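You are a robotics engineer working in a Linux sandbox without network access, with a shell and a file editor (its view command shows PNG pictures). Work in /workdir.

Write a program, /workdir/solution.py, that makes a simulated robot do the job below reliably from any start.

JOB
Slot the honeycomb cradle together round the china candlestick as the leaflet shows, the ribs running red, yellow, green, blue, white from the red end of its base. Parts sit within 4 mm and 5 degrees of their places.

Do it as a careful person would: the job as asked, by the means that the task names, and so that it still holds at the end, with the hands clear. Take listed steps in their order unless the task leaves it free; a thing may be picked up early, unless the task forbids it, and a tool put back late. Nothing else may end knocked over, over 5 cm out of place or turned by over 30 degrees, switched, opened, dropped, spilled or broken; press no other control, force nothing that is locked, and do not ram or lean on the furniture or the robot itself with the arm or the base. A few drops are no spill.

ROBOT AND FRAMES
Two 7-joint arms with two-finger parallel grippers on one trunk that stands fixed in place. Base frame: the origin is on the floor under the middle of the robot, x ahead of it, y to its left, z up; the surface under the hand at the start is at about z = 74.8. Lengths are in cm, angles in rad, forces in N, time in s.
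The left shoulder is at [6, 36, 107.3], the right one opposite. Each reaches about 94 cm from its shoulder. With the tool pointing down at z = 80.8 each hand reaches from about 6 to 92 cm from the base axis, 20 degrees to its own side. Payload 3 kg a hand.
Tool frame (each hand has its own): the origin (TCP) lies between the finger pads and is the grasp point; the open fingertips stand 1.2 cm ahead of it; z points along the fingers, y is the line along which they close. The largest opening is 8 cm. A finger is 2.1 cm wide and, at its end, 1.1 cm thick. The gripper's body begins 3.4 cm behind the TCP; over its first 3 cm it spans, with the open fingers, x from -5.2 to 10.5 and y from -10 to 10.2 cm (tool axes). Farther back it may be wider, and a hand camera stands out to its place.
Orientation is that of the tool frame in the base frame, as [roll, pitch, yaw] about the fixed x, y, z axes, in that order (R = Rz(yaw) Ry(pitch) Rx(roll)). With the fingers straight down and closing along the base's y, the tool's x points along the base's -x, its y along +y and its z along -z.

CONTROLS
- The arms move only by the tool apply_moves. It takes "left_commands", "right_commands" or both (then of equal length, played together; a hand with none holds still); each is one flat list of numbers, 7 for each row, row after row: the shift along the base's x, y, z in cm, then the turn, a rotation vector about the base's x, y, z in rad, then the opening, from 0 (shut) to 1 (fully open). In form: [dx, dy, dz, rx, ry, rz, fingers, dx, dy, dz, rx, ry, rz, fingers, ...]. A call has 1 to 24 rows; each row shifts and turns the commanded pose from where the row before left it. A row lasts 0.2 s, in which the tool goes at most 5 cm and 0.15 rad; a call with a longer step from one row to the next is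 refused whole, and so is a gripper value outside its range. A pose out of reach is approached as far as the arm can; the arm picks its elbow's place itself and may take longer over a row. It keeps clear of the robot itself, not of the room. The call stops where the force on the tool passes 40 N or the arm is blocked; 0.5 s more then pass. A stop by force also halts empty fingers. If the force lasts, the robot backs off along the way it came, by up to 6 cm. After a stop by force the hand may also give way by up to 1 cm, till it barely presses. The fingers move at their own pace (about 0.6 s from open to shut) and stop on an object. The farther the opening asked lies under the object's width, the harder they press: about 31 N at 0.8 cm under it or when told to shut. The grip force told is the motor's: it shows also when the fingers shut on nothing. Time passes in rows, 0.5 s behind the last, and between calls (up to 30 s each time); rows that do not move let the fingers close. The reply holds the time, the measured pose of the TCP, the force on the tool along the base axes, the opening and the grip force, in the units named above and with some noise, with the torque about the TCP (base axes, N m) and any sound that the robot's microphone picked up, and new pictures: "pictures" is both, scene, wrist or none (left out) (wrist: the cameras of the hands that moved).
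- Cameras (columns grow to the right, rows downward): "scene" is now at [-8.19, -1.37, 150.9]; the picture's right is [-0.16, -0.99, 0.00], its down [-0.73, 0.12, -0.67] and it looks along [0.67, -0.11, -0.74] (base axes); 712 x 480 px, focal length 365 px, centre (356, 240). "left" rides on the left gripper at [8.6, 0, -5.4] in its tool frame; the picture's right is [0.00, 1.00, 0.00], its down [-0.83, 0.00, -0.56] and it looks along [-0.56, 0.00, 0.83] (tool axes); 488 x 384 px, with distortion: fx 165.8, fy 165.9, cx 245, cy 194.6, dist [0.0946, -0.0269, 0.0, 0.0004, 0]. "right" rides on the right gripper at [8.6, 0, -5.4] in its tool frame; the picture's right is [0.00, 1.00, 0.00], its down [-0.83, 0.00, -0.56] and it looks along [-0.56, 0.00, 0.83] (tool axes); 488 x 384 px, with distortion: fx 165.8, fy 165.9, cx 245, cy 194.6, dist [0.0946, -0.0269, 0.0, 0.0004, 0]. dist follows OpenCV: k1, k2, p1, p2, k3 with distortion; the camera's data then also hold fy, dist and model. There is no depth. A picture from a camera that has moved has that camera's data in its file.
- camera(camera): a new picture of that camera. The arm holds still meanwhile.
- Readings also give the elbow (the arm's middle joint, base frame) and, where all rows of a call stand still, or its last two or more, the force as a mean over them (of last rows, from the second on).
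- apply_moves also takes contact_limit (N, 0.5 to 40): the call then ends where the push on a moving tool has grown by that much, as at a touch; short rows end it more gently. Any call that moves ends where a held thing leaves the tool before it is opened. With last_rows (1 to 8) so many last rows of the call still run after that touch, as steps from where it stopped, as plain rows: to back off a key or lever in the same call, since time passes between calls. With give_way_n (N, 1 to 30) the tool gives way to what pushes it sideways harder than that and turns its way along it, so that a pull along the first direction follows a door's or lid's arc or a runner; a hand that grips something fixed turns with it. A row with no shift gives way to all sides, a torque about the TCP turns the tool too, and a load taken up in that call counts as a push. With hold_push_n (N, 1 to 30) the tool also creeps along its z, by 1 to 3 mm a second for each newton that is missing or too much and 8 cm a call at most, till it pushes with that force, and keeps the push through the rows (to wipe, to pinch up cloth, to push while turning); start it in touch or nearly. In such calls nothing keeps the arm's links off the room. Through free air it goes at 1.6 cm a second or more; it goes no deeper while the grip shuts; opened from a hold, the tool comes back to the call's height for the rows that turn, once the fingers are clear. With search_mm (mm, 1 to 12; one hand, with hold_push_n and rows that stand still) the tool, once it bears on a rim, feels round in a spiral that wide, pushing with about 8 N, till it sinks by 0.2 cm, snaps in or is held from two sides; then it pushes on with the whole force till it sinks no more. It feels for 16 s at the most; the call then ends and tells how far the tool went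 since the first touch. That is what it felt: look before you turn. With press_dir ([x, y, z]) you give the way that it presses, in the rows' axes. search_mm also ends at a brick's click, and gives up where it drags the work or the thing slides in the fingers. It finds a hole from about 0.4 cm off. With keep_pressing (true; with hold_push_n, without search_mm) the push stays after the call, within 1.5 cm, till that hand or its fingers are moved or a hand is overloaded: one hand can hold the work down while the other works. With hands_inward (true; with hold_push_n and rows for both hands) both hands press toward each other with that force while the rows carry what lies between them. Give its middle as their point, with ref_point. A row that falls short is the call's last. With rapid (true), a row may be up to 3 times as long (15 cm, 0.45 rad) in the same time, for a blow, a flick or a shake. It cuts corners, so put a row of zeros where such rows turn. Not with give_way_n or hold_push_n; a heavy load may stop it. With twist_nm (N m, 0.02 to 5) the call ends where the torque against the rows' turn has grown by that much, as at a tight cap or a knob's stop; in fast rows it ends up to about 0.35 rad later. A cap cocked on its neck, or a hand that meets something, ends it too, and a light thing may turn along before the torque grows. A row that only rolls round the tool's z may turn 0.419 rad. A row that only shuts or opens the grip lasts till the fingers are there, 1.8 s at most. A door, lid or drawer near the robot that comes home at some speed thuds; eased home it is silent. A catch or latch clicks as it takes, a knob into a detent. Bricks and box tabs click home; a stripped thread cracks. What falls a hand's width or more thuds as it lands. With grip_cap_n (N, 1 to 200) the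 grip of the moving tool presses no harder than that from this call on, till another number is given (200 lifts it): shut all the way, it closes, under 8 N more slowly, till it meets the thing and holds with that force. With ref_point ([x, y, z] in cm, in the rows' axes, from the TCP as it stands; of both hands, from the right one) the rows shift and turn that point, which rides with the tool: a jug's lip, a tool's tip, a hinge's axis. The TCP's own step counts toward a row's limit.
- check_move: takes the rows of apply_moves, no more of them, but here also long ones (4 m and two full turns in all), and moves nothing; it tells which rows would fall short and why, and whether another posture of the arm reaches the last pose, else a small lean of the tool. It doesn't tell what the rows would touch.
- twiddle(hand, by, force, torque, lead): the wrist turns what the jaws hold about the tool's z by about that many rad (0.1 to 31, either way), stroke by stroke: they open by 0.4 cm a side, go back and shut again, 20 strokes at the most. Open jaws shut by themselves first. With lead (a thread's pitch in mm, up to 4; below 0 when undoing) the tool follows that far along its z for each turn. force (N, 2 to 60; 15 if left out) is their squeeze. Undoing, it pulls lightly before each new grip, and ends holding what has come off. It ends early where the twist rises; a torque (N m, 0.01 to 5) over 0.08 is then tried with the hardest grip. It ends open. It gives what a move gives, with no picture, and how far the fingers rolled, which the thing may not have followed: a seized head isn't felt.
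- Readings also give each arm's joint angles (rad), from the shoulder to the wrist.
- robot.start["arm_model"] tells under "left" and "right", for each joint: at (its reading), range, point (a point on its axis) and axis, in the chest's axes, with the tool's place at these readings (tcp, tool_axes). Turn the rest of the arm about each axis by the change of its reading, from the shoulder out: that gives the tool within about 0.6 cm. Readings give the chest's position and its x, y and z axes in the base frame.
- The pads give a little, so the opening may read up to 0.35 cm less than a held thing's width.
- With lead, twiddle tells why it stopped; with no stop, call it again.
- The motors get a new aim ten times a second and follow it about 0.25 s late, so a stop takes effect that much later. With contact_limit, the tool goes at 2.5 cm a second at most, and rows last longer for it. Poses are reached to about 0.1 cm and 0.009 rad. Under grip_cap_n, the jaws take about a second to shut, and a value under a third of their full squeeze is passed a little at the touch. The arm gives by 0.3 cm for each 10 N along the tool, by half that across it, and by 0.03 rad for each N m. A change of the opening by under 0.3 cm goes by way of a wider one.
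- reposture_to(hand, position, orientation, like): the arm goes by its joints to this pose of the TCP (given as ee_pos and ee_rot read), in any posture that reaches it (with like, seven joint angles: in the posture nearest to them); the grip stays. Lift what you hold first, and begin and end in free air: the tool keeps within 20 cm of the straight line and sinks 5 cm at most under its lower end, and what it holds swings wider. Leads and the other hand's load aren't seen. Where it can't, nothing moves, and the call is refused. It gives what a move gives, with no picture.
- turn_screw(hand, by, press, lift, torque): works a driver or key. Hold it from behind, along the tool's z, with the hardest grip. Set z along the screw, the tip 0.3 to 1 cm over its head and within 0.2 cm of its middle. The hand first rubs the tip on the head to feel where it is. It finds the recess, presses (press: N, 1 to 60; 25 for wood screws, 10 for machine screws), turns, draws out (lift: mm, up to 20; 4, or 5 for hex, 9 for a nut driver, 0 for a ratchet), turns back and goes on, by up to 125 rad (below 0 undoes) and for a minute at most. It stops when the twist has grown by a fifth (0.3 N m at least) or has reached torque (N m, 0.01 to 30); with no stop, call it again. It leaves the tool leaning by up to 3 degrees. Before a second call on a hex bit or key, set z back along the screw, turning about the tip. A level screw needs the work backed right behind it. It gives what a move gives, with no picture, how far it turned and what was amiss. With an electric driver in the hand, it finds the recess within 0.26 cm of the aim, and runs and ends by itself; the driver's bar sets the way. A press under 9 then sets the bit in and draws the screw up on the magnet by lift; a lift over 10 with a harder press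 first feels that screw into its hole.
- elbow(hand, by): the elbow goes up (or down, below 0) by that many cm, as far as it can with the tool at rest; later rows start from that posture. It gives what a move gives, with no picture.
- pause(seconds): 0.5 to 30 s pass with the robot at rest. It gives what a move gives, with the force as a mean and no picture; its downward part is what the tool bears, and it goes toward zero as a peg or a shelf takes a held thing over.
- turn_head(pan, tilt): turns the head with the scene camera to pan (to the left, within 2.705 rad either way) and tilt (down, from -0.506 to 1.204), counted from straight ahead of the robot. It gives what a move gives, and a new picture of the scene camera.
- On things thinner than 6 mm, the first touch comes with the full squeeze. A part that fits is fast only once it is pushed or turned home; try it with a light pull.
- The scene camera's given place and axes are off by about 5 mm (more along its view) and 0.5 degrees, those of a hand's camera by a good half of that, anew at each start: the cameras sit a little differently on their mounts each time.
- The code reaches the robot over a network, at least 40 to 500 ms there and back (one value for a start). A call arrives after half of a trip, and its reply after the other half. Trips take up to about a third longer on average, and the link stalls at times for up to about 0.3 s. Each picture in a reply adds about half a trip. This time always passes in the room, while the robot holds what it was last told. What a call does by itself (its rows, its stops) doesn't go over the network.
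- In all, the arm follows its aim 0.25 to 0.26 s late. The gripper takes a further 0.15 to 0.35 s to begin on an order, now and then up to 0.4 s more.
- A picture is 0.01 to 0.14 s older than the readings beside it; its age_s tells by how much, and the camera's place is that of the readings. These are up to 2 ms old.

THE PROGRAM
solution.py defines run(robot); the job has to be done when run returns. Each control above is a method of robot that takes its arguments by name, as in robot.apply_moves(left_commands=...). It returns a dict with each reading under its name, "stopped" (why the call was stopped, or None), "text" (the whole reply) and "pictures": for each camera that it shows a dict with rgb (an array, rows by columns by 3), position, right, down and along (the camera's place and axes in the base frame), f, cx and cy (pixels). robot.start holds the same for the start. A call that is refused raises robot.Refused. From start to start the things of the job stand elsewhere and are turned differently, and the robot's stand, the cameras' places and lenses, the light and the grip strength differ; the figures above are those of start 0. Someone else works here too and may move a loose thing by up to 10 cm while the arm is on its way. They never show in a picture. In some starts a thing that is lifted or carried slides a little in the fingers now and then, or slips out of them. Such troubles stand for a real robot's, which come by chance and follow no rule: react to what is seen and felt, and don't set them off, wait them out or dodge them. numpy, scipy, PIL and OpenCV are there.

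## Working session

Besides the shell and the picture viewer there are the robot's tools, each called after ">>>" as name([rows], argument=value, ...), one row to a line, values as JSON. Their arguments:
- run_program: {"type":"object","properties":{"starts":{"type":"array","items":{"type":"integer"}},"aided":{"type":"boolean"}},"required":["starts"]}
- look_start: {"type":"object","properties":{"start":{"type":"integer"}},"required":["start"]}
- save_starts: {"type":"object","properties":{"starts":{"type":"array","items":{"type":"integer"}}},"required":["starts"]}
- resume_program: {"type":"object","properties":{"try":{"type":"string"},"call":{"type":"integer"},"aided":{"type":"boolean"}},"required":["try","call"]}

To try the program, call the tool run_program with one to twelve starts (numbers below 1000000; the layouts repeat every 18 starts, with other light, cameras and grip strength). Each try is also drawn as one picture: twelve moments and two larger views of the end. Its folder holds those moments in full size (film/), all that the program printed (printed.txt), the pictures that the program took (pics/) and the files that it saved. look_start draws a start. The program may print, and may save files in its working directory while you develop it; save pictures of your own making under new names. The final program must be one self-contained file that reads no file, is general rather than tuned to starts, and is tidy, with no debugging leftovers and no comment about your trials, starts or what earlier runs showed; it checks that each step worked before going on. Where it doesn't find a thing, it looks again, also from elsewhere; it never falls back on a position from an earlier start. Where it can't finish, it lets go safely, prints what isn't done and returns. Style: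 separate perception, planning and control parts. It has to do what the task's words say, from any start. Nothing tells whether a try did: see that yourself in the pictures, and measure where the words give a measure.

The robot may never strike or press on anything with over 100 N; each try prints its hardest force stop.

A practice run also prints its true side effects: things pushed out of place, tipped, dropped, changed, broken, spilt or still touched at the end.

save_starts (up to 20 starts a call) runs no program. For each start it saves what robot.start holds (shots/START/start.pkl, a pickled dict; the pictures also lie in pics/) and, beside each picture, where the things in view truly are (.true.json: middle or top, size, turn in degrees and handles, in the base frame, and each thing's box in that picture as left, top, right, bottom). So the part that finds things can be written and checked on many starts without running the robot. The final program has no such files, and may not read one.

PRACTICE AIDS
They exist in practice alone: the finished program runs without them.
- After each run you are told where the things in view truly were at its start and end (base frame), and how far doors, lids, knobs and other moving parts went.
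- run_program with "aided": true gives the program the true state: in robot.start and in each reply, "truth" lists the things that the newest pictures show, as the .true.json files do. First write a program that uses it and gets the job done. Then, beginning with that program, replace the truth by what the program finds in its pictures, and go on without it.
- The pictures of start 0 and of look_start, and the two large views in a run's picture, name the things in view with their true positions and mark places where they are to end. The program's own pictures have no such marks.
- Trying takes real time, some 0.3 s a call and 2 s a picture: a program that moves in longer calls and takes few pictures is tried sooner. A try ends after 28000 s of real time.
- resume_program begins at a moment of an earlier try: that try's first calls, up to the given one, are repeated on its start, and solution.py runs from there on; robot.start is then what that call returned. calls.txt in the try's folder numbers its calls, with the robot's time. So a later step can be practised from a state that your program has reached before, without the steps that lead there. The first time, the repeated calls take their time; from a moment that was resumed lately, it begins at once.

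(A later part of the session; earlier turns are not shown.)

>>> run_program(starts=[107,108,109,110,111,112,113,114,115,116,117,118])

```text
start 107: the program ran to its end; ended at 1078 s after 554 calls; force stops 0; side effects: none; picture: runs/029_start107/film.png
truly, at the start (base frame, cm): slotted side wall middle [75.6, 26.5, 79.4], turned -90.0 degrees; slotted top rail middle [69.4, 26.5, 76.6], turned -90.0 degrees; slotted side wall middle [78.7, 26.5, 79.4], turned -90.0 degrees; slotted top rail middle [72.5, 26.5, 76.6], turned -90.0 degrees; red-taped lower rib middle [56.5, 25.7, 77.3], turned 0.0 degrees; yellow-taped lower rib middle [56.5, 35.6, 77.3], turned 0.0 degrees; green-taped lower rib middle [56.5, 22.4, 77.3], turned 0.0 degrees; blue-taped lower rib middle [56.5, 32.3, 77.3], turned 0.0 degrees; white-taped lower rib middle [56.5, 29.0, 77.3], turned 0.0 degrees; red-taped upper rib middle [56.5, -24.7, 77.4], turned 0.0 degrees; yellow-taped upper rib middle [56.5, -34.6, 77.4], turned 0.0 degrees; green-taped upper rib middle [56.5, -28.0, 77.4], turned 0.0 degrees; blue-taped upper rib middle [56.5, -21.4, 77.4], turned 0.0 degrees; white-taped upper rib middle [56.5, -31.3, 77.4], turned 0.0 degrees; china candlestick middle [71.5, -26.7, 78.3], turned -9.0 degrees; cradle base middle [58.3, 0.5, 76.3], turned -90.0 degrees
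truly, at the end (base frame, cm): slotted side wall middle [53.4, 0.6, 80.9], turned -90.0 degrees; slotted top rail middle [55.5, 0.6, 86.1], turned -90.0 degrees; slotted side wall middle [63.4, 0.6, 80.9], turned -90.0 degrees; slotted top rail middle [61.2, 0.7, 86.1], turned -90.0 degrees; red-taped lower rib middle [58.4, 9.6, 78.8], turned 0.0 degrees; yellow-taped lower rib middle [58.4, 5.1, 78.8], turned 0.0 degrees; green-taped lower rib middle [58.4, 0.6, 78.8], turned 0.0 degrees; blue-taped lower rib middle [58.4, -3.9, 78.8], turned -180.0 degrees; white-taped lower rib middle [58.4, -8.4, 78.8], turned -180.0 degrees; red-taped upper rib middle [58.4, 9.6, 83.9], turned 0.0 degrees; yellow-taped upper rib middle [58.3, 5.1, 83.9], turned 0.0 degrees; green-taped upper rib middle [58.3, 0.6, 83.9], turned 0.0 degrees; blue-taped upper rib middle [58.3, -3.9, 83.9], turned 0.0 degrees; white-taped upper rib middle [58.3, -8.4, 83.9], turned 0.0 degrees; china candlestick middle [58.4, 0.4, 81.2], turned -6.0 degrees
The cradle stands round the candlestick.

start 108: the program ran to its end; ended at 988 s after 552 calls; force stops 0; side effects: none; picture: runs/029_start108/film.png
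truly, at the start (base frame, cm): slotted side wall middle [75.5, 16.5, 79.4], turned -90.0 degrees; slotted top rail middle [89.9, 11.2, 75.8], turned 107.0 degrees; slotted side wall middle [78.6, 16.5, 79.4], turned -90.0 degrees; slotted top rail middle [72.4, 16.5, 76.6], turned -90.0 degrees; red-taped lower rib middle [56.5, 15.7, 77.3], turned 0.0 degrees; yellow-taped lower rib middle [56.5, 25.6, 77.3], turned 0.0 degrees; green-taped lower rib middle [56.5, 12.4, 77.3], turned 0.0 degrees; blue-taped lower rib middle [56.5, 22.3, 77.3], turned 0.0 degrees; white-taped lower rib middle [56.5, 19.0, 77.3], turned 0.0 degrees; red-taped upper rib middle [56.5, -34.7, 77.4], turned 0.0 degrees; yellow-taped upper rib middle [56.5, -44.6, 77.4], turned 0.0 degrees; green-taped upper rib middle [56.5, -38.0, 77.4], turned 0.0 degrees; blue-taped upper rib middle [56.5, -31.4, 77.4], turned 0.0 degrees; white-taped upper rib middle [56.5, -41.3, 77.4], turned 0.0 degrees; china candlestick middle [71.5, -36.7, 78.3], turned -9.0 degrees; cradle base middle [58.3, -9.5, 76.3], turned -90.0 degrees
truly, at the end (base frame, cm): slotted side wall middle [53.3, -9.5, 80.9], turned -90.0 degrees; slotted top rail middle [61.1, -9.6, 86.1], turned 90.0 degrees; slotted side wall middle [63.3, -9.5, 80.9], turned -90.0 degrees; slotted top rail middle [55.5, -9.5, 86.1], turned -90.0 degrees; red-taped lower rib middle [58.4, -0.5, 78.8], turned 0.0 degrees; yellow-taped lower rib middle [58.4, -5.0, 78.8], turned 0.0 degrees; green-taped lower rib middle [58.4, -9.5, 78.8], turned -180.0 degrees; blue-taped lower rib middle [58.4, -14.0, 78.8], turned -180.0 degrees; white-taped lower rib middle [58.4, -18.5, 78.8], turned -180.0 degrees; red-taped upper rib middle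 [58.3, -0.5, 83.9], turned 0.0 degrees; yellow-taped upper rib middle [58.3, -5.0, 83.9], turned 0.0 degrees; green-taped upper rib middle [58.3, -9.5, 83.9], turned 0.0 degrees; blue-taped upper rib middle [58.3, -14.0, 83.9], turned 0.0 degrees; white-taped upper rib middle [58.3, -18.5, 83.9], turned 0.0 degrees; china candlestick middle [58.4, -9.7, 81.2], turned -2.0 degrees
The cradle stands round the candlestick.

start 109: the program ran to its end; ended at 1073 s after 607 calls; force stops 0; side effects: none; picture: runs/029_start109/film.png
truly, at the start (base frame, cm): slotted side wall middle [85.5, 11.5, 79.4], turned -90.0 degrees; slotted top rail middle [79.3, 11.5, 76.6], turned -90.0 degrees; slotted side wall middle [88.6, 11.5, 79.4], turned -90.0 degrees; slotted top rail middle [82.4, 11.5, 76.6], turned -90.0 degrees; red-taped lower rib middle [66.5, 10.7, 77.3], turned 0.0 degrees; yellow-taped lower rib middle [66.5, 20.6, 77.3], turned 0.0 degrees; green-taped lower rib middle [66.5, 7.4, 77.3], turned 0.0 degrees; blue-taped lower rib middle [66.5, 17.3, 77.3], turned 0.0 degrees; white-taped lower rib middle [66.5, 14.0, 77.3], turned 0.0 degrees; red-taped upper rib middle [66.5, -39.7, 77.4], turned 0.0 degrees; yellow-taped upper rib middle [66.5, -49.6, 77.4], turned 0.0 degrees; green-taped upper rib middle [66.5, -43.0, 77.4], turned 0.0 degrees; blue-taped upper rib middle [66.5, -36.4, 77.4], turned 0.0 degrees; white-taped upper rib middle [66.5, -46.3, 77.4], turned 0.0 degrees; china candlestick middle [81.5, -41.7, 78.3], turned -9.0 degrees; cradle base middle [68.3, -14.5, 76.3], turned -90.0 degrees
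truly, at the end (base frame, cm): slotted side wall middle [63.4, -14.4, 80.9], turned -90.0 degrees; slotted top rail middle [65.7, -14.4, 86.1], turned -90.0 degrees; slotted side wall middle [73.4, -14.4, 80.9], turned -90.0 degrees; slotted top rail middle [71.3, -14.5, 86.1], turned -90.0 degrees; red-taped lower rib middle [68.4, -5.4, 78.8], turned 0.0 degrees; yellow-taped lower rib middle [68.4, -9.9, 78.8], turned 0.0 degrees; green-taped lower rib middle [68.4, -14.4, 78.8], turned 0.0 degrees; blue-taped lower rib middle [68.4, -18.9, 78.8], turned 0.0 degrees; white-taped lower rib middle [68.5, -23.4, 78.8], turned 0.0 degrees; red-taped upper rib middle [68.6, -5.4, 83.9], turned 0.0 degrees; yellow-taped upper rib middle [68.5, -10.0, 83.9], turned 0.0 degrees; green-taped upper rib middle [68.5, -14.4, 83.9], turned 0.0 degrees; blue-taped upper rib middle [68.5, -19.0, 83.9], turned 0.0 degrees; white-taped upper rib middle [68.4, -23.4, 83.9], turned 0.0 degrees; china candlestick middle [68.4, -14.6, 81.2], turned -3.0 degrees
The cradle stands round the candlestick.

start 110: the program ran to its end; ended at 985 s after 532 calls; force stops 0; side effects: none; picture: runs/029_start110/film.png
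truly, at the start (base frame, cm): slotted side wall middle [80.5, 16.5, 79.4], turned -90.0 degrees; slotted top rail middle [74.3, 16.5, 76.6], turned -90.0 degrees; slotted side wall middle [83.6, 16.5, 79.4], turned -90.0 degrees; slotted top rail middle [77.4, 16.5, 76.6], turned -90.0 degrees; red-taped lower rib middle [61.5, 15.7, 77.3], turned 0.0 degrees; yellow-taped lower rib middle [61.5, 25.6, 77.3], turned 0.0 degrees; green-taped lower rib middle [61.5, 12.4, 77.3], turned 0.0 degrees; blue-taped lower rib middle [61.5, 22.3, 77.3], turned 0.0 degrees; white-taped lower rib middle [61.5, 19.0, 77.3], turned 0.0 degrees; red-taped upper rib middle [61.5, -34.7, 77.4], turned 0.0 degrees; yellow-taped upper rib middle [61.5, -44.6, 77.4], turned 0.0 degrees; green-taped upper rib middle [61.5, -38.0, 77.4], turned 0.0 degrees; blue-taped upper rib middle [61.5, -31.4, 77.4], turned 0.0 degrees; white-taped upper rib middle [61.5, -41.3, 77.4], turned 0.0 degrees; china candlestick middle [76.5, -36.7, 78.3], turned -9.0 degrees; cradle base middle [63.3, -9.5, 76.3], turned -90.0 degrees
truly, at the end (base frame, cm): slotted side wall middle [58.3, -9.4, 80.9], turned -90.0 degrees; slotted top rail middle [60.6, -9.5, 86.1], turned -90.0 degrees; slotted side wall middle [68.3, -9.4, 80.9], turned -90.0 degrees; slotted top rail middle [66.2, -9.4, 86.1], turned -90.0 degrees; red-taped lower rib middle [63.3, -0.4, 78.8], turned 0.0 degrees; yellow-taped lower rib middle [63.3, -4.9, 78.8], turned 0.0 degrees; green-taped lower rib middle [63.3, -9.4, 78.8], turned 0.0 degrees; blue-taped lower rib middle [63.3, -13.9, 78.8], turned -180.0 degrees; white-taped lower rib middle [63.3, -18.4, 78.8], turned 180.0 degrees; red-taped upper rib middle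 [63.4, -0.4, 83.9], turned 0.0 degrees; yellow-taped upper rib middle [63.3, -4.9, 83.9], turned 0.0 degrees; green-taped upper rib middle [63.4, -9.4, 83.9], turned 0.0 degrees; blue-taped upper rib middle [63.4, -13.9, 83.9], turned 0.0 degrees; white-taped upper rib middle [63.4, -18.4, 83.9], turned 0.0 degrees; china candlestick middle [63.3, -9.6, 81.2], turned -177.0 degrees
The cradle stands round the candlestick.

start 111: the program ran to its end; ended at 1057 s after 550 calls; force stops 0; side effects: none; picture: runs/029_start111/film.png
truly, at the start (base frame, cm): slotted side wall middle [75.5, 26.5, 79.4], turned -90.0 degrees; slotted top rail middle [74.5, 0.7, 75.8], turned 74.0 degrees; slotted side wall middle [78.6, 26.5, 79.4], turned -90.0 degrees; slotted top rail middle [60.9, 39.9, 75.8], turned -174.0 degrees; red-taped lower rib middle [56.5, 25.7, 77.3], turned 0.0 degrees; yellow-taped lower rib middle [56.5, 35.6, 77.3], turned 0.0 degrees; green-taped lower rib middle [56.5, 22.4, 77.3], turned 0.0 degrees; blue-taped lower rib middle [56.5, 32.3, 77.3], turned 0.0 degrees; white-taped lower rib middle [56.5, 29.0, 77.3], turned 0.0 degrees; red-taped upper rib middle [56.5, -24.7, 77.4], turned 0.0 degrees; yellow-taped upper rib middle [56.5, -34.6, 77.4], turned 0.0 degrees; green-taped upper rib middle [56.5, -28.0, 77.4], turned 0.0 degrees; blue-taped upper rib middle [56.5, -21.4, 77.4], turned 0.0 degrees; white-taped upper rib middle [56.5, -31.3, 77.4], turned 0.0 degrees; china candlestick middle [71.5, -26.7, 78.3], turned -9.0 degrees; cradle base middle [58.3, 0.5, 76.3], turned -90.0 degrees
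truly, at the end (base frame, cm): slotted side wall middle [53.4, 0.5, 80.9], turned -90.0 degrees; slotted top rail middle [61.3, 0.5, 86.1], turned 90.0 degrees; slotted side wall middle [63.4, 0.5, 80.9], turned -90.0 degrees; slotted top rail middle [55.7, 0.5, 86.1], turned -90.0 degrees; red-taped lower rib middle [58.4, 9.5, 78.8], turned 0.0 degrees; yellow-taped lower rib middle [58.4, 5.0, 78.8], turned 0.0 degrees; green-taped lower rib middle [58.4, 0.5, 78.8], turned 0.0 degrees; blue-taped lower rib middle [58.4, -4.0, 78.8], turned 180.0 degrees; white-taped lower rib middle [58.4, -8.5, 78.8], turned -180.0 degrees; red-taped upper rib middle [58.5, 9.5, 83.9], turned 0.0 degrees; yellow-taped upper rib middle [58.5, 5.0, 83.9], turned 0.0 degrees; green-taped upper rib middle [58.5, 0.5, 83.9], turned 0.0 degrees; blue-taped upper rib middle [58.5, -4.0, 83.9], turned 0.0 degrees; white-taped upper rib middle [58.5, -8.5, 83.9], turned 0.0 degrees; china candlestick middle [58.4, 0.3, 81.2], turned -6.0 degrees
The cradle stands round the candlestick.

start 112: the program ran to its end; ended at 932 s after 536 calls; force stops 0; side effects: none; picture: runs/029_start112/film.png
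truly, at the start (base frame, cm): slotted side wall middle [85.5, 21.5, 79.4], turned -90.0 degrees; slotted top rail middle [79.3, 21.5, 76.6], turned -90.0 degrees; slotted side wall middle [88.6, 21.5, 79.4], turned -90.0 degrees; slotted top rail middle [82.4, 21.5, 76.6], turned -90.0 degrees; red-taped lower rib middle [66.5, 20.7, 77.3], turned 0.0 degrees; yellow-taped lower rib middle [66.5, 30.6, 77.3], turned 0.0 degrees; green-taped lower rib middle [66.5, 17.4, 77.3], turned 0.0 degrees; blue-taped lower rib middle [66.5, 27.3, 77.3], turned 0.0 degrees; white-taped lower rib middle [66.5, 24.0, 77.3], turned 0.0 degrees; red-taped upper rib middle [66.5, -29.7, 77.4], turned 0.0 degrees; yellow-taped upper rib middle [66.5, -39.6, 77.4], turned 0.0 degrees; green-taped upper rib middle [66.5, -33.0, 77.4], turned 0.0 degrees; blue-taped upper rib middle [66.5, -26.4, 77.4], turned 0.0 degrees; white-taped upper rib middle [66.5, -36.3, 77.4], turned 0.0 degrees; china candlestick middle [81.5, -31.7, 78.3], turned -9.0 degrees; cradle base middle [68.3, -4.5, 76.3], turned -90.0 degrees
truly, at the end (base frame, cm): slotted side wall middle [63.3, -4.4, 80.9], turned -90.0 degrees; slotted top rail middle [65.6, -4.5, 86.1], turned -90.0 degrees; slotted side wall middle [73.3, -4.4, 80.9], turned -90.0 degrees; slotted top rail middle [71.2, -4.5, 86.1], turned -90.0 degrees; red-taped lower rib middle [68.3, 4.6, 78.8], turned 0.0 degrees; yellow-taped lower rib middle [68.3, 0.1, 78.8], turned 0.0 degrees; green-taped lower rib middle [68.3, -4.4, 78.8], turned 0.0 degrees; blue-taped lower rib middle [68.3, -8.9, 78.8], turned 0.0 degrees; white-taped lower rib middle [68.3, -13.4, 78.8], turned 0.0 degrees; red-taped upper rib middle [68.4, 4.5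, 83.9], turned 0.0 degrees; yellow-taped upper rib middle [68.4, 0.0, 83.9], turned 0.0 degrees; green-taped upper rib middle [68.4, -4.5, 83.9], turned 0.0 degrees; blue-taped upper rib middle [68.3, -9.0, 83.9], turned 0.0 degrees; white-taped upper rib middle [68.4, -13.5, 83.9], turned 0.0 degrees; china candlestick middle [68.3, -4.7, 81.2], turned -8.0 degrees
The cradle stands round the candlestick.

start 113: the program ran to its end; ended at 986 s after 553 calls; force stops 0; side effects: none; picture: runs/029_start113/film.png
truly, at the start (base frame, cm): slotted side wall middle [75.5, 16.5, 79.4], turned -90.0 degrees; slotted top rail middle [69.3, 16.5, 76.6], turned -90.0 degrees; slotted side wall middle [78.6, 16.5, 79.4], turned -90.0 degrees; slotted top rail middle [72.4, 16.5, 76.6], turned -90.0 degrees; red-taped lower rib middle [56.5, 15.7, 77.3], turned 0.0 degrees; yellow-taped lower rib middle [56.5, 25.6, 77.3], turned 0.0 degrees; green-taped lower rib middle [56.5, 12.4, 77.3], turned 0.0 degrees; blue-taped lower rib middle [56.5, 22.3, 77.3], turned 0.0 degrees; white-taped lower rib middle [56.5, 19.0, 77.3], turned 0.0 degrees; red-taped upper rib middle [56.5, -34.7, 77.4], turned 0.0 degrees; yellow-taped upper rib middle [56.5, -44.6, 77.4], turned 0.0 degrees; green-taped upper rib middle [56.5, -38.0, 77.4], turned 0.0 degrees; blue-taped upper rib middle [56.5, -31.4, 77.4], turned 0.0 degrees; white-taped upper rib middle [56.5, -41.3, 77.4], turned 0.0 degrees; china candlestick middle [71.5, -36.7, 78.3], turned -9.0 degrees; cradle base middle [58.3, -9.5, 76.3], turned -90.0 degrees
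truly, at the end (base frame, cm): slotted side wall middle [53.4, -9.4, 80.9], turned -90.0 degrees; slotted top rail middle [55.6, -9.5, 86.1], turned -90.0 degrees; slotted side wall middle [63.4, -9.4, 80.9], turned -90.0 degrees; slotted top rail middle [61.2, -9.4, 86.1], turned -90.0 degrees; red-taped lower rib middle [58.4, -0.4, 78.8], turned 0.0 degrees; yellow-taped lower rib middle [58.4, -5.0, 78.8], turned 0.0 degrees; green-taped lower rib middle [58.4, -9.4, 78.8], turned -180.0 degrees; blue-taped lower rib middle [58.4, -14.0, 78.8], turned -180.0 degrees; white-taped lower rib middle [58.5, -18.4, 78.8], turned -180.0 degrees; red-taped upper rib middle [58.4, -0.4, 83.9], turned 0.0 degrees; yellow-taped upper rib middle [58.4, -4.9, 83.9], turned 0.0 degrees; green-taped upper rib middle [58.4, -9.4, 83.9], turned 0.0 degrees; blue-taped upper rib middle [58.4, -13.9, 83.9], turned 0.0 degrees; white-taped upper rib middle [58.4, -18.4, 83.9], turned 0.0 degrees; china candlestick middle [58.4, -9.6, 81.2], turned -170.0 degrees
The cradle stands round the candlestick.

start 114: the program ran to its end; ended at 1089 s after 587 calls; force stops 0; side effects: none; picture: runs/029_start114/film.png
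truly, at the start (base frame, cm): slotted side wall middle [80.5, 26.5, 79.4], turned -90.0 degrees; slotted top rail middle [74.3, 26.5, 76.6], turned -90.0 degrees; slotted side wall middle [83.6, 26.5, 79.4], turned -90.0 degrees; slotted top rail middle [78.8, -0.1, 75.8], turned -91.0 degrees; red-taped lower rib middle [61.5, 25.7, 77.3], turned 0.0 degrees; yellow-taped lower rib middle [61.5, 35.6, 77.3], turned 0.0 degrees; green-taped lower rib middle [61.5, 22.4, 77.3], turned 0.0 degrees; blue-taped lower rib middle [61.5, 32.3, 77.3], turned 0.0 degrees; white-taped lower rib middle [61.5, 29.0, 77.3], turned 0.0 degrees; red-taped upper rib middle [61.5, -24.7, 77.4], turned 0.0 degrees; yellow-taped upper rib middle [61.5, -34.6, 77.4], turned 0.0 degrees; green-taped upper rib middle [61.5, -28.0, 77.4], turned 0.0 degrees; blue-taped upper rib middle [61.5, -21.4, 77.4], turned 0.0 degrees; white-taped upper rib middle [61.5, -31.3, 77.4], turned 0.0 degrees; china candlestick middle [76.5, -26.7, 78.3], turned -9.0 degrees; cradle base middle [63.3, 0.5, 76.3], turned -90.0 degrees
truly, at the end (base frame, cm): slotted side wall middle [58.3, 0.6, 80.9], turned -90.0 degrees; slotted top rail middle [66.2, 0.6, 86.1], turned -90.0 degrees; slotted side wall middle [68.4, 0.5, 80.9], turned -90.0 degrees; slotted top rail middle [60.6, 0.6, 86.1], turned 90.0 degrees; red-taped lower rib middle [63.4, 9.6, 78.8], turned 0.0 degrees; yellow-taped lower rib middle [63.4, 5.1, 78.8], turned 0.0 degrees; green-taped lower rib middle [63.4, 0.6, 78.8], turned 0.0 degrees; blue-taped lower rib middle [63.3, -3.9, 78.8], turned 180.0 degrees; white-taped lower rib middle [63.3, -8.4, 78.8], turned 180.0 degrees; red-taped upper rib middle [63.4, 9.5,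 83.9], turned 0.0 degrees; yellow-taped upper rib middle [63.4, 5.1, 83.9], turned 0.0 degrees; green-taped upper rib middle [63.4, 0.6, 83.9], turned 0.0 degrees; blue-taped upper rib middle [63.4, -4.0, 83.9], turned 0.0 degrees; white-taped upper rib middle [63.4, -8.4, 83.9], turned 0.0 degrees; china candlestick middle [63.3, 0.4, 81.2], turned -177.0 degrees
The cradle stands round the candlestick.

start 115: the program ran to its end; ended at 962 s after 537 calls; force stops 0; side effects: none; picture: runs/029_start115/film.png
truly, at the start (base frame, cm): slotted side wall middle [85.5, 16.5, 79.4], turned -90.0 degrees; slotted top rail middle [79.3, 16.5, 76.6], turned -90.0 degrees; slotted side wall middle [88.6, 16.5, 79.4], turned -90.0 degrees; slotted top rail middle [82.4, 16.5, 76.6], turned -90.0 degrees; red-taped lower rib middle [66.5, 15.7, 77.3], turned 0.0 degrees; yellow-taped lower rib middle [66.5, 25.6, 77.3], turned 0.0 degrees; green-taped lower rib middle [66.5, 12.4, 77.3], turned 0.0 degrees; blue-taped lower rib middle [66.5, 22.3, 77.3], turned 0.0 degrees; white-taped lower rib middle [66.5, 19.0, 77.3], turned 0.0 degrees; red-taped upper rib middle [66.5, -34.7, 77.4], turned 0.0 degrees; yellow-taped upper rib middle [66.5, -44.6, 77.4], turned 0.0 degrees; green-taped upper rib middle [66.5, -38.0, 77.4], turned 0.0 degrees; blue-taped upper rib middle [66.5, -31.4, 77.4], turned 0.0 degrees; white-taped upper rib middle [66.5, -41.3, 77.4], turned 0.0 degrees; china candlestick middle [81.5, -36.7, 78.3], turned -9.0 degrees; cradle base middle [68.3, -9.5, 76.3], turned -90.0 degrees
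truly, at the end (base frame, cm): slotted side wall middle [63.3, -9.4, 80.9], turned -90.0 degrees; slotted top rail middle [65.6, -9.4, 86.1], turned -90.0 degrees; slotted side wall middle [73.3, -9.5, 80.9], turned -90.0 degrees; slotted top rail middle [71.2, -9.5, 86.1], turned -90.0 degrees; red-taped lower rib middle [68.3, -0.4, 78.8], turned 0.0 degrees; yellow-taped lower rib middle [68.3, -4.9, 78.8], turned 0.0 degrees; green-taped lower rib middle [68.3, -9.4, 78.8], turned 0.0 degrees; blue-taped lower rib middle [68.3, -14.0, 78.8], turned 0.0 degrees; white-taped lower rib middle [68.3, -18.4, 78.8], turned 0.0 degrees; red-taped upper rib middle [68.4, -0.5, 83.9], turned 0.0 degrees; yellow-taped upper rib middle [68.4, -5.0, 83.9], turned 0.0 degrees; green-taped upper rib middle [68.4, -9.5, 83.9], turned 0.0 degrees; blue-taped upper rib middle [68.4, -14.0, 83.9], turned 0.0 degrees; white-taped upper rib middle [68.4, -18.5, 83.9], turned 0.0 degrees; china candlestick middle [68.3, -9.7, 81.2], turned -178.0 degrees
The cradle stands round the candlestick.

start 116: the program ran to its end; ended at 1071 s after 562 calls; force stops 0; side effects: none; picture: runs/029_start116/film.png
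truly, at the start (base frame, cm): slotted side wall middle [75.6, 16.5, 79.4], turned -90.0 degrees; slotted top rail middle [77.7, -15.3, 75.8], turned 84.0 degrees; slotted side wall middle [78.7, 16.5, 79.4], turned -90.0 degrees; slotted top rail middle [72.5, 16.5, 76.6], turned -90.0 degrees; red-taped lower rib middle [56.5, 15.7, 77.3], turned 0.0 degrees; yellow-taped lower rib middle [56.5, 25.6, 77.3], turned 0.0 degrees; green-taped lower rib middle [56.5, 12.4, 77.3], turned 0.0 degrees; blue-taped lower rib middle [56.5, 22.3, 77.3], turned 0.0 degrees; white-taped lower rib middle [56.5, 19.0, 77.3], turned 0.0 degrees; red-taped upper rib middle [56.5, -34.7, 77.4], turned 0.0 degrees; yellow-taped upper rib middle [56.5, -44.6, 77.4], turned 0.0 degrees; green-taped upper rib middle [56.5, -38.0, 77.4], turned 0.0 degrees; blue-taped upper rib middle [56.5, -31.4, 77.4], turned 0.0 degrees; white-taped upper rib middle [56.5, -41.3, 77.4], turned 0.0 degrees; china candlestick middle [71.5, -36.7, 78.3], turned -9.0 degrees; cradle base middle [58.3, -9.5, 76.3], turned -90.0 degrees
truly, at the end (base frame, cm): slotted side wall middle [53.4, -9.4, 80.9], turned -90.0 degrees; slotted top rail middle [61.1, -9.4, 86.1], turned 90.0 degrees; slotted side wall middle [63.4, -9.4, 80.9], turned -90.0 degrees; slotted top rail middle [55.6, -9.5, 86.1], turned -90.0 degrees; red-taped lower rib middle [58.4, -0.4, 78.8], turned 0.0 degrees; yellow-taped lower rib middle [58.4, -5.0, 78.8], turned 0.0 degrees; green-taped lower rib middle [58.4, -9.5, 78.8], turned -180.0 degrees; blue-taped lower rib middle [58.4, -14.0, 78.8], turned -180.0 degrees; white-taped lower rib middle [58.4, -18.5, 78.8], turned -180.0 degrees; red-taped upper rib middle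 [58.3, -0.4, 83.9], turned 0.0 degrees; yellow-taped upper rib middle [58.3, -4.9, 83.9], turned 0.0 degrees; green-taped upper rib middle [58.3, -9.4, 83.9], turned 0.0 degrees; blue-taped upper rib middle [58.4, -13.9, 83.9], turned 0.0 degrees; white-taped upper rib middle [58.3, -18.4, 83.9], turned 0.0 degrees; china candlestick middle [58.4, -9.6, 81.2], turned -178.0 degrees
The cradle stands round the candlestick.

start 117: the program ran to its end; ended at 1018 s after 544 calls; force stops 0; side effects: none; picture: runs/029_start117/film.png
truly, at the start (base frame, cm): slotted side wall middle [85.5, 16.5, 79.4], turned -90.0 degrees; slotted top rail middle [79.3, 16.5, 76.6], turned -90.0 degrees; slotted side wall middle [88.6, 16.5, 79.4], turned -90.0 degrees; slotted top rail middle [82.4, 16.5, 76.6], turned -90.0 degrees; red-taped lower rib middle [66.5, 15.7, 77.3], turned 0.0 degrees; yellow-taped lower rib middle [66.5, 25.6, 77.3], turned 0.0 degrees; green-taped lower rib middle [66.5, 12.4, 77.3], turned 0.0 degrees; blue-taped lower rib middle [66.5, 22.3, 77.3], turned 0.0 degrees; white-taped lower rib middle [66.5, 19.0, 77.3], turned 0.0 degrees; red-taped upper rib middle [66.5, -34.7, 77.4], turned 0.0 degrees; yellow-taped upper rib middle [66.5, -44.6, 77.4], turned 0.0 degrees; green-taped upper rib middle [66.5, -38.0, 77.4], turned 0.0 degrees; blue-taped upper rib middle [66.5, -31.4, 77.4], turned 0.0 degrees; white-taped upper rib middle [66.5, -41.3, 77.4], turned 0.0 degrees; china candlestick middle [81.5, -36.7, 78.3], turned -9.0 degrees; cradle base middle [68.3, -9.5, 76.3], turned -90.0 degrees
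truly, at the end (base frame, cm): slotted side wall middle [63.4, -9.4, 80.9], turned -90.0 degrees; slotted top rail middle [65.6, -9.4, 86.1], turned -90.0 degrees; slotted side wall middle [73.4, -9.4, 80.9], turned -90.0 degrees; slotted top rail middle [71.2, -9.4, 86.1], turned -90.0 degrees; red-taped lower rib middle [68.4, -0.4, 78.8], turned 0.0 degrees; yellow-taped lower rib middle [68.4, -4.9, 78.8], turned 0.0 degrees; green-taped lower rib middle [68.4, -9.4, 78.8], turned 0.0 degrees; blue-taped lower rib middle [68.4, -13.9, 78.8], turned 0.0 degrees; white-taped lower rib middle [68.4, -18.4, 78.8], turned 0.0 degrees; red-taped upper rib middle [68.3, -0.4, 83.9], turned 0.0 degrees; yellow-taped upper rib middle [68.3, -4.9, 83.9], turned 0.0 degrees; green-taped upper rib middle [68.4, -9.4, 83.9], turned 0.0 degrees; blue-taped upper rib middle [68.4, -13.9, 83.9], turned 0.0 degrees; white-taped upper rib middle [68.4, -18.4, 83.9], turned 0.0 degrees; china candlestick middle [68.4, -9.6, 81.2], turned -4.0 degrees
The cradle stands round the candlestick.

start 118: the program ran to its end; ended at 1072 s after 559 calls; force stops 0; side effects: none; picture: runs/029_start118/film.png
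truly, at the start (base frame, cm): slotted side wall middle [80.5, 26.5, 79.4], turned -90.0 degrees; slotted top rail middle [74.3, 26.5, 76.6], turned -90.0 degrees; slotted side wall middle [83.6, 26.5, 79.4], turned -90.0 degrees; slotted top rail middle [77.4, 26.5, 76.6], turned -90.0 degrees; red-taped lower rib middle [61.5, 25.7, 77.3], turned 0.0 degrees; yellow-taped lower rib middle [61.5, 35.6, 77.3], turned 0.0 degrees; green-taped lower rib middle [61.5, 22.4, 77.3], turned 0.0 degrees; blue-taped lower rib middle [61.5, 32.3, 77.3], turned 0.0 degrees; white-taped lower rib middle [61.5, 29.0, 77.3], turned 0.0 degrees; red-taped upper rib middle [61.5, -24.7, 77.4], turned 0.0 degrees; yellow-taped upper rib middle [61.5, -34.6, 77.4], turned 0.0 degrees; green-taped upper rib middle [61.5, -28.0, 77.4], turned 0.0 degrees; blue-taped upper rib middle [61.5, -21.4, 77.4], turned 0.0 degrees; white-taped upper rib middle [61.5, -31.3, 77.4], turned 0.0 degrees; china candlestick middle [76.5, -26.7, 78.3], turned -9.0 degrees; cradle base middle [63.3, 0.5, 76.3], turned -90.0 degrees
truly, at the end (base frame, cm): slotted side wall middle [58.3, 0.7, 80.9], turned -90.0 degrees; slotted top rail middle [60.6, 0.7, 86.1], turned -90.0 degrees; slotted side wall middle [68.3, 0.7, 80.9], turned -90.0 degrees; slotted top rail middle [66.2, 0.7, 86.1], turned -90.0 degrees; red-taped lower rib middle [63.3, 9.6, 78.8], turned -180.0 degrees; yellow-taped lower rib middle [63.3, 5.1, 78.8], turned 0.0 degrees; green-taped lower rib middle [63.3, 0.6, 78.8], turned 0.0 degrees; blue-taped lower rib middle [63.3, -3.9, 78.8], turned -180.0 degrees; white-taped lower rib middle [63.4, -8.4, 78.8], turned -180.0 degrees; red-taped upper rib middle [63.4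, 9.7, 83.9], turned 0.0 degrees; yellow-taped upper rib middle [63.4, 5.2, 83.9], turned 0.0 degrees; green-taped upper rib middle [63.4, 0.7, 83.9], turned 0.0 degrees; blue-taped upper rib middle [63.4, -3.8, 83.9], turned 0.0 degrees; white-taped upper rib middle [63.4, -8.3, 83.9], turned 0.0 degrees; china candlestick middle [63.3, 0.4, 81.2], turned -3.0 degrees
The cradle stands round the candlestick.
```

```bash
cd /workdir && cmp solution.py dev/solution_v15.py && echo same && wc -l solution.py && ls; sed -n 1,80p solution.py
```

```text
same
1698 solution.py
dev
pics
runs
shots
solution.py
src
start0
v
"""Slot the honeycomb cradle together round the china candlestick.

Lengths are in cm and angles in degrees unless a name says otherwise.  A pose is a 4 x 4 matrix in the
robot's base frame.  The file has five sections: geometry, the kit, perception, planning and control,
followed by the job that ties them together.
"""
import itertools
from dataclasses import dataclass, field, replace
from functools import cache

import cv2
import numpy as np
from scipy import ndimage
from scipy.interpolate import PchipInterpolator
from scipy.optimize import least_squares
from scipy.spatial.transform import Rotation

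HANDS = ("left", "right")
SIDE = {"left": 1, "right": -1}
OTHER = {"left": "right", "right": "left"}


class GiveUp(Exception):
    """The job cannot be carried on."""


# ======================================================================================================
# Geometry
# ======================================================================================================

def shift(x=0.0, y=0.0, z=0.0):
    pose = np.eye(4)
    pose[:3, 3] = x, y, z
    return pose


def turn(axis, degrees):
    pose = np.eye(4)
    pose[:3, :3] = Rotation.from_euler(axis, degrees, degrees=True).as_matrix()
    return pose


def make_pose(position, rotation):
    pose = shift(*position)
    pose[:3, :3] = rotation
    return pose


def inverse(pose):
    return make_pose(-pose[:3, :3].T @ pose[:3, 3], pose[:3, :3].T)


def apply(pose, points):
    return np.asarray(points, float) @ pose[:3, :3].T + pose[:3, 3]


def raised(pose, height):
    return shift(z=height) @ pose


def rotvec(rotation):
    return Rotation.from_matrix(rotation).as_rotvec()


def matrix(vector):
    return Rotation.from_rotvec(vector).as_matrix()


def unit(vectors):
    return vectors / np.maximum(np.linalg.norm(vectors, axis=-1, keepdims=True), 1e-9)


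def heading(vector):
    return np.degrees(np.arctan2(vector[1], vector[0]))


def levelled(pose):
    return shift(*pose[:3, 3]) @ turn("z", heading(pose[:3, 0]))
```

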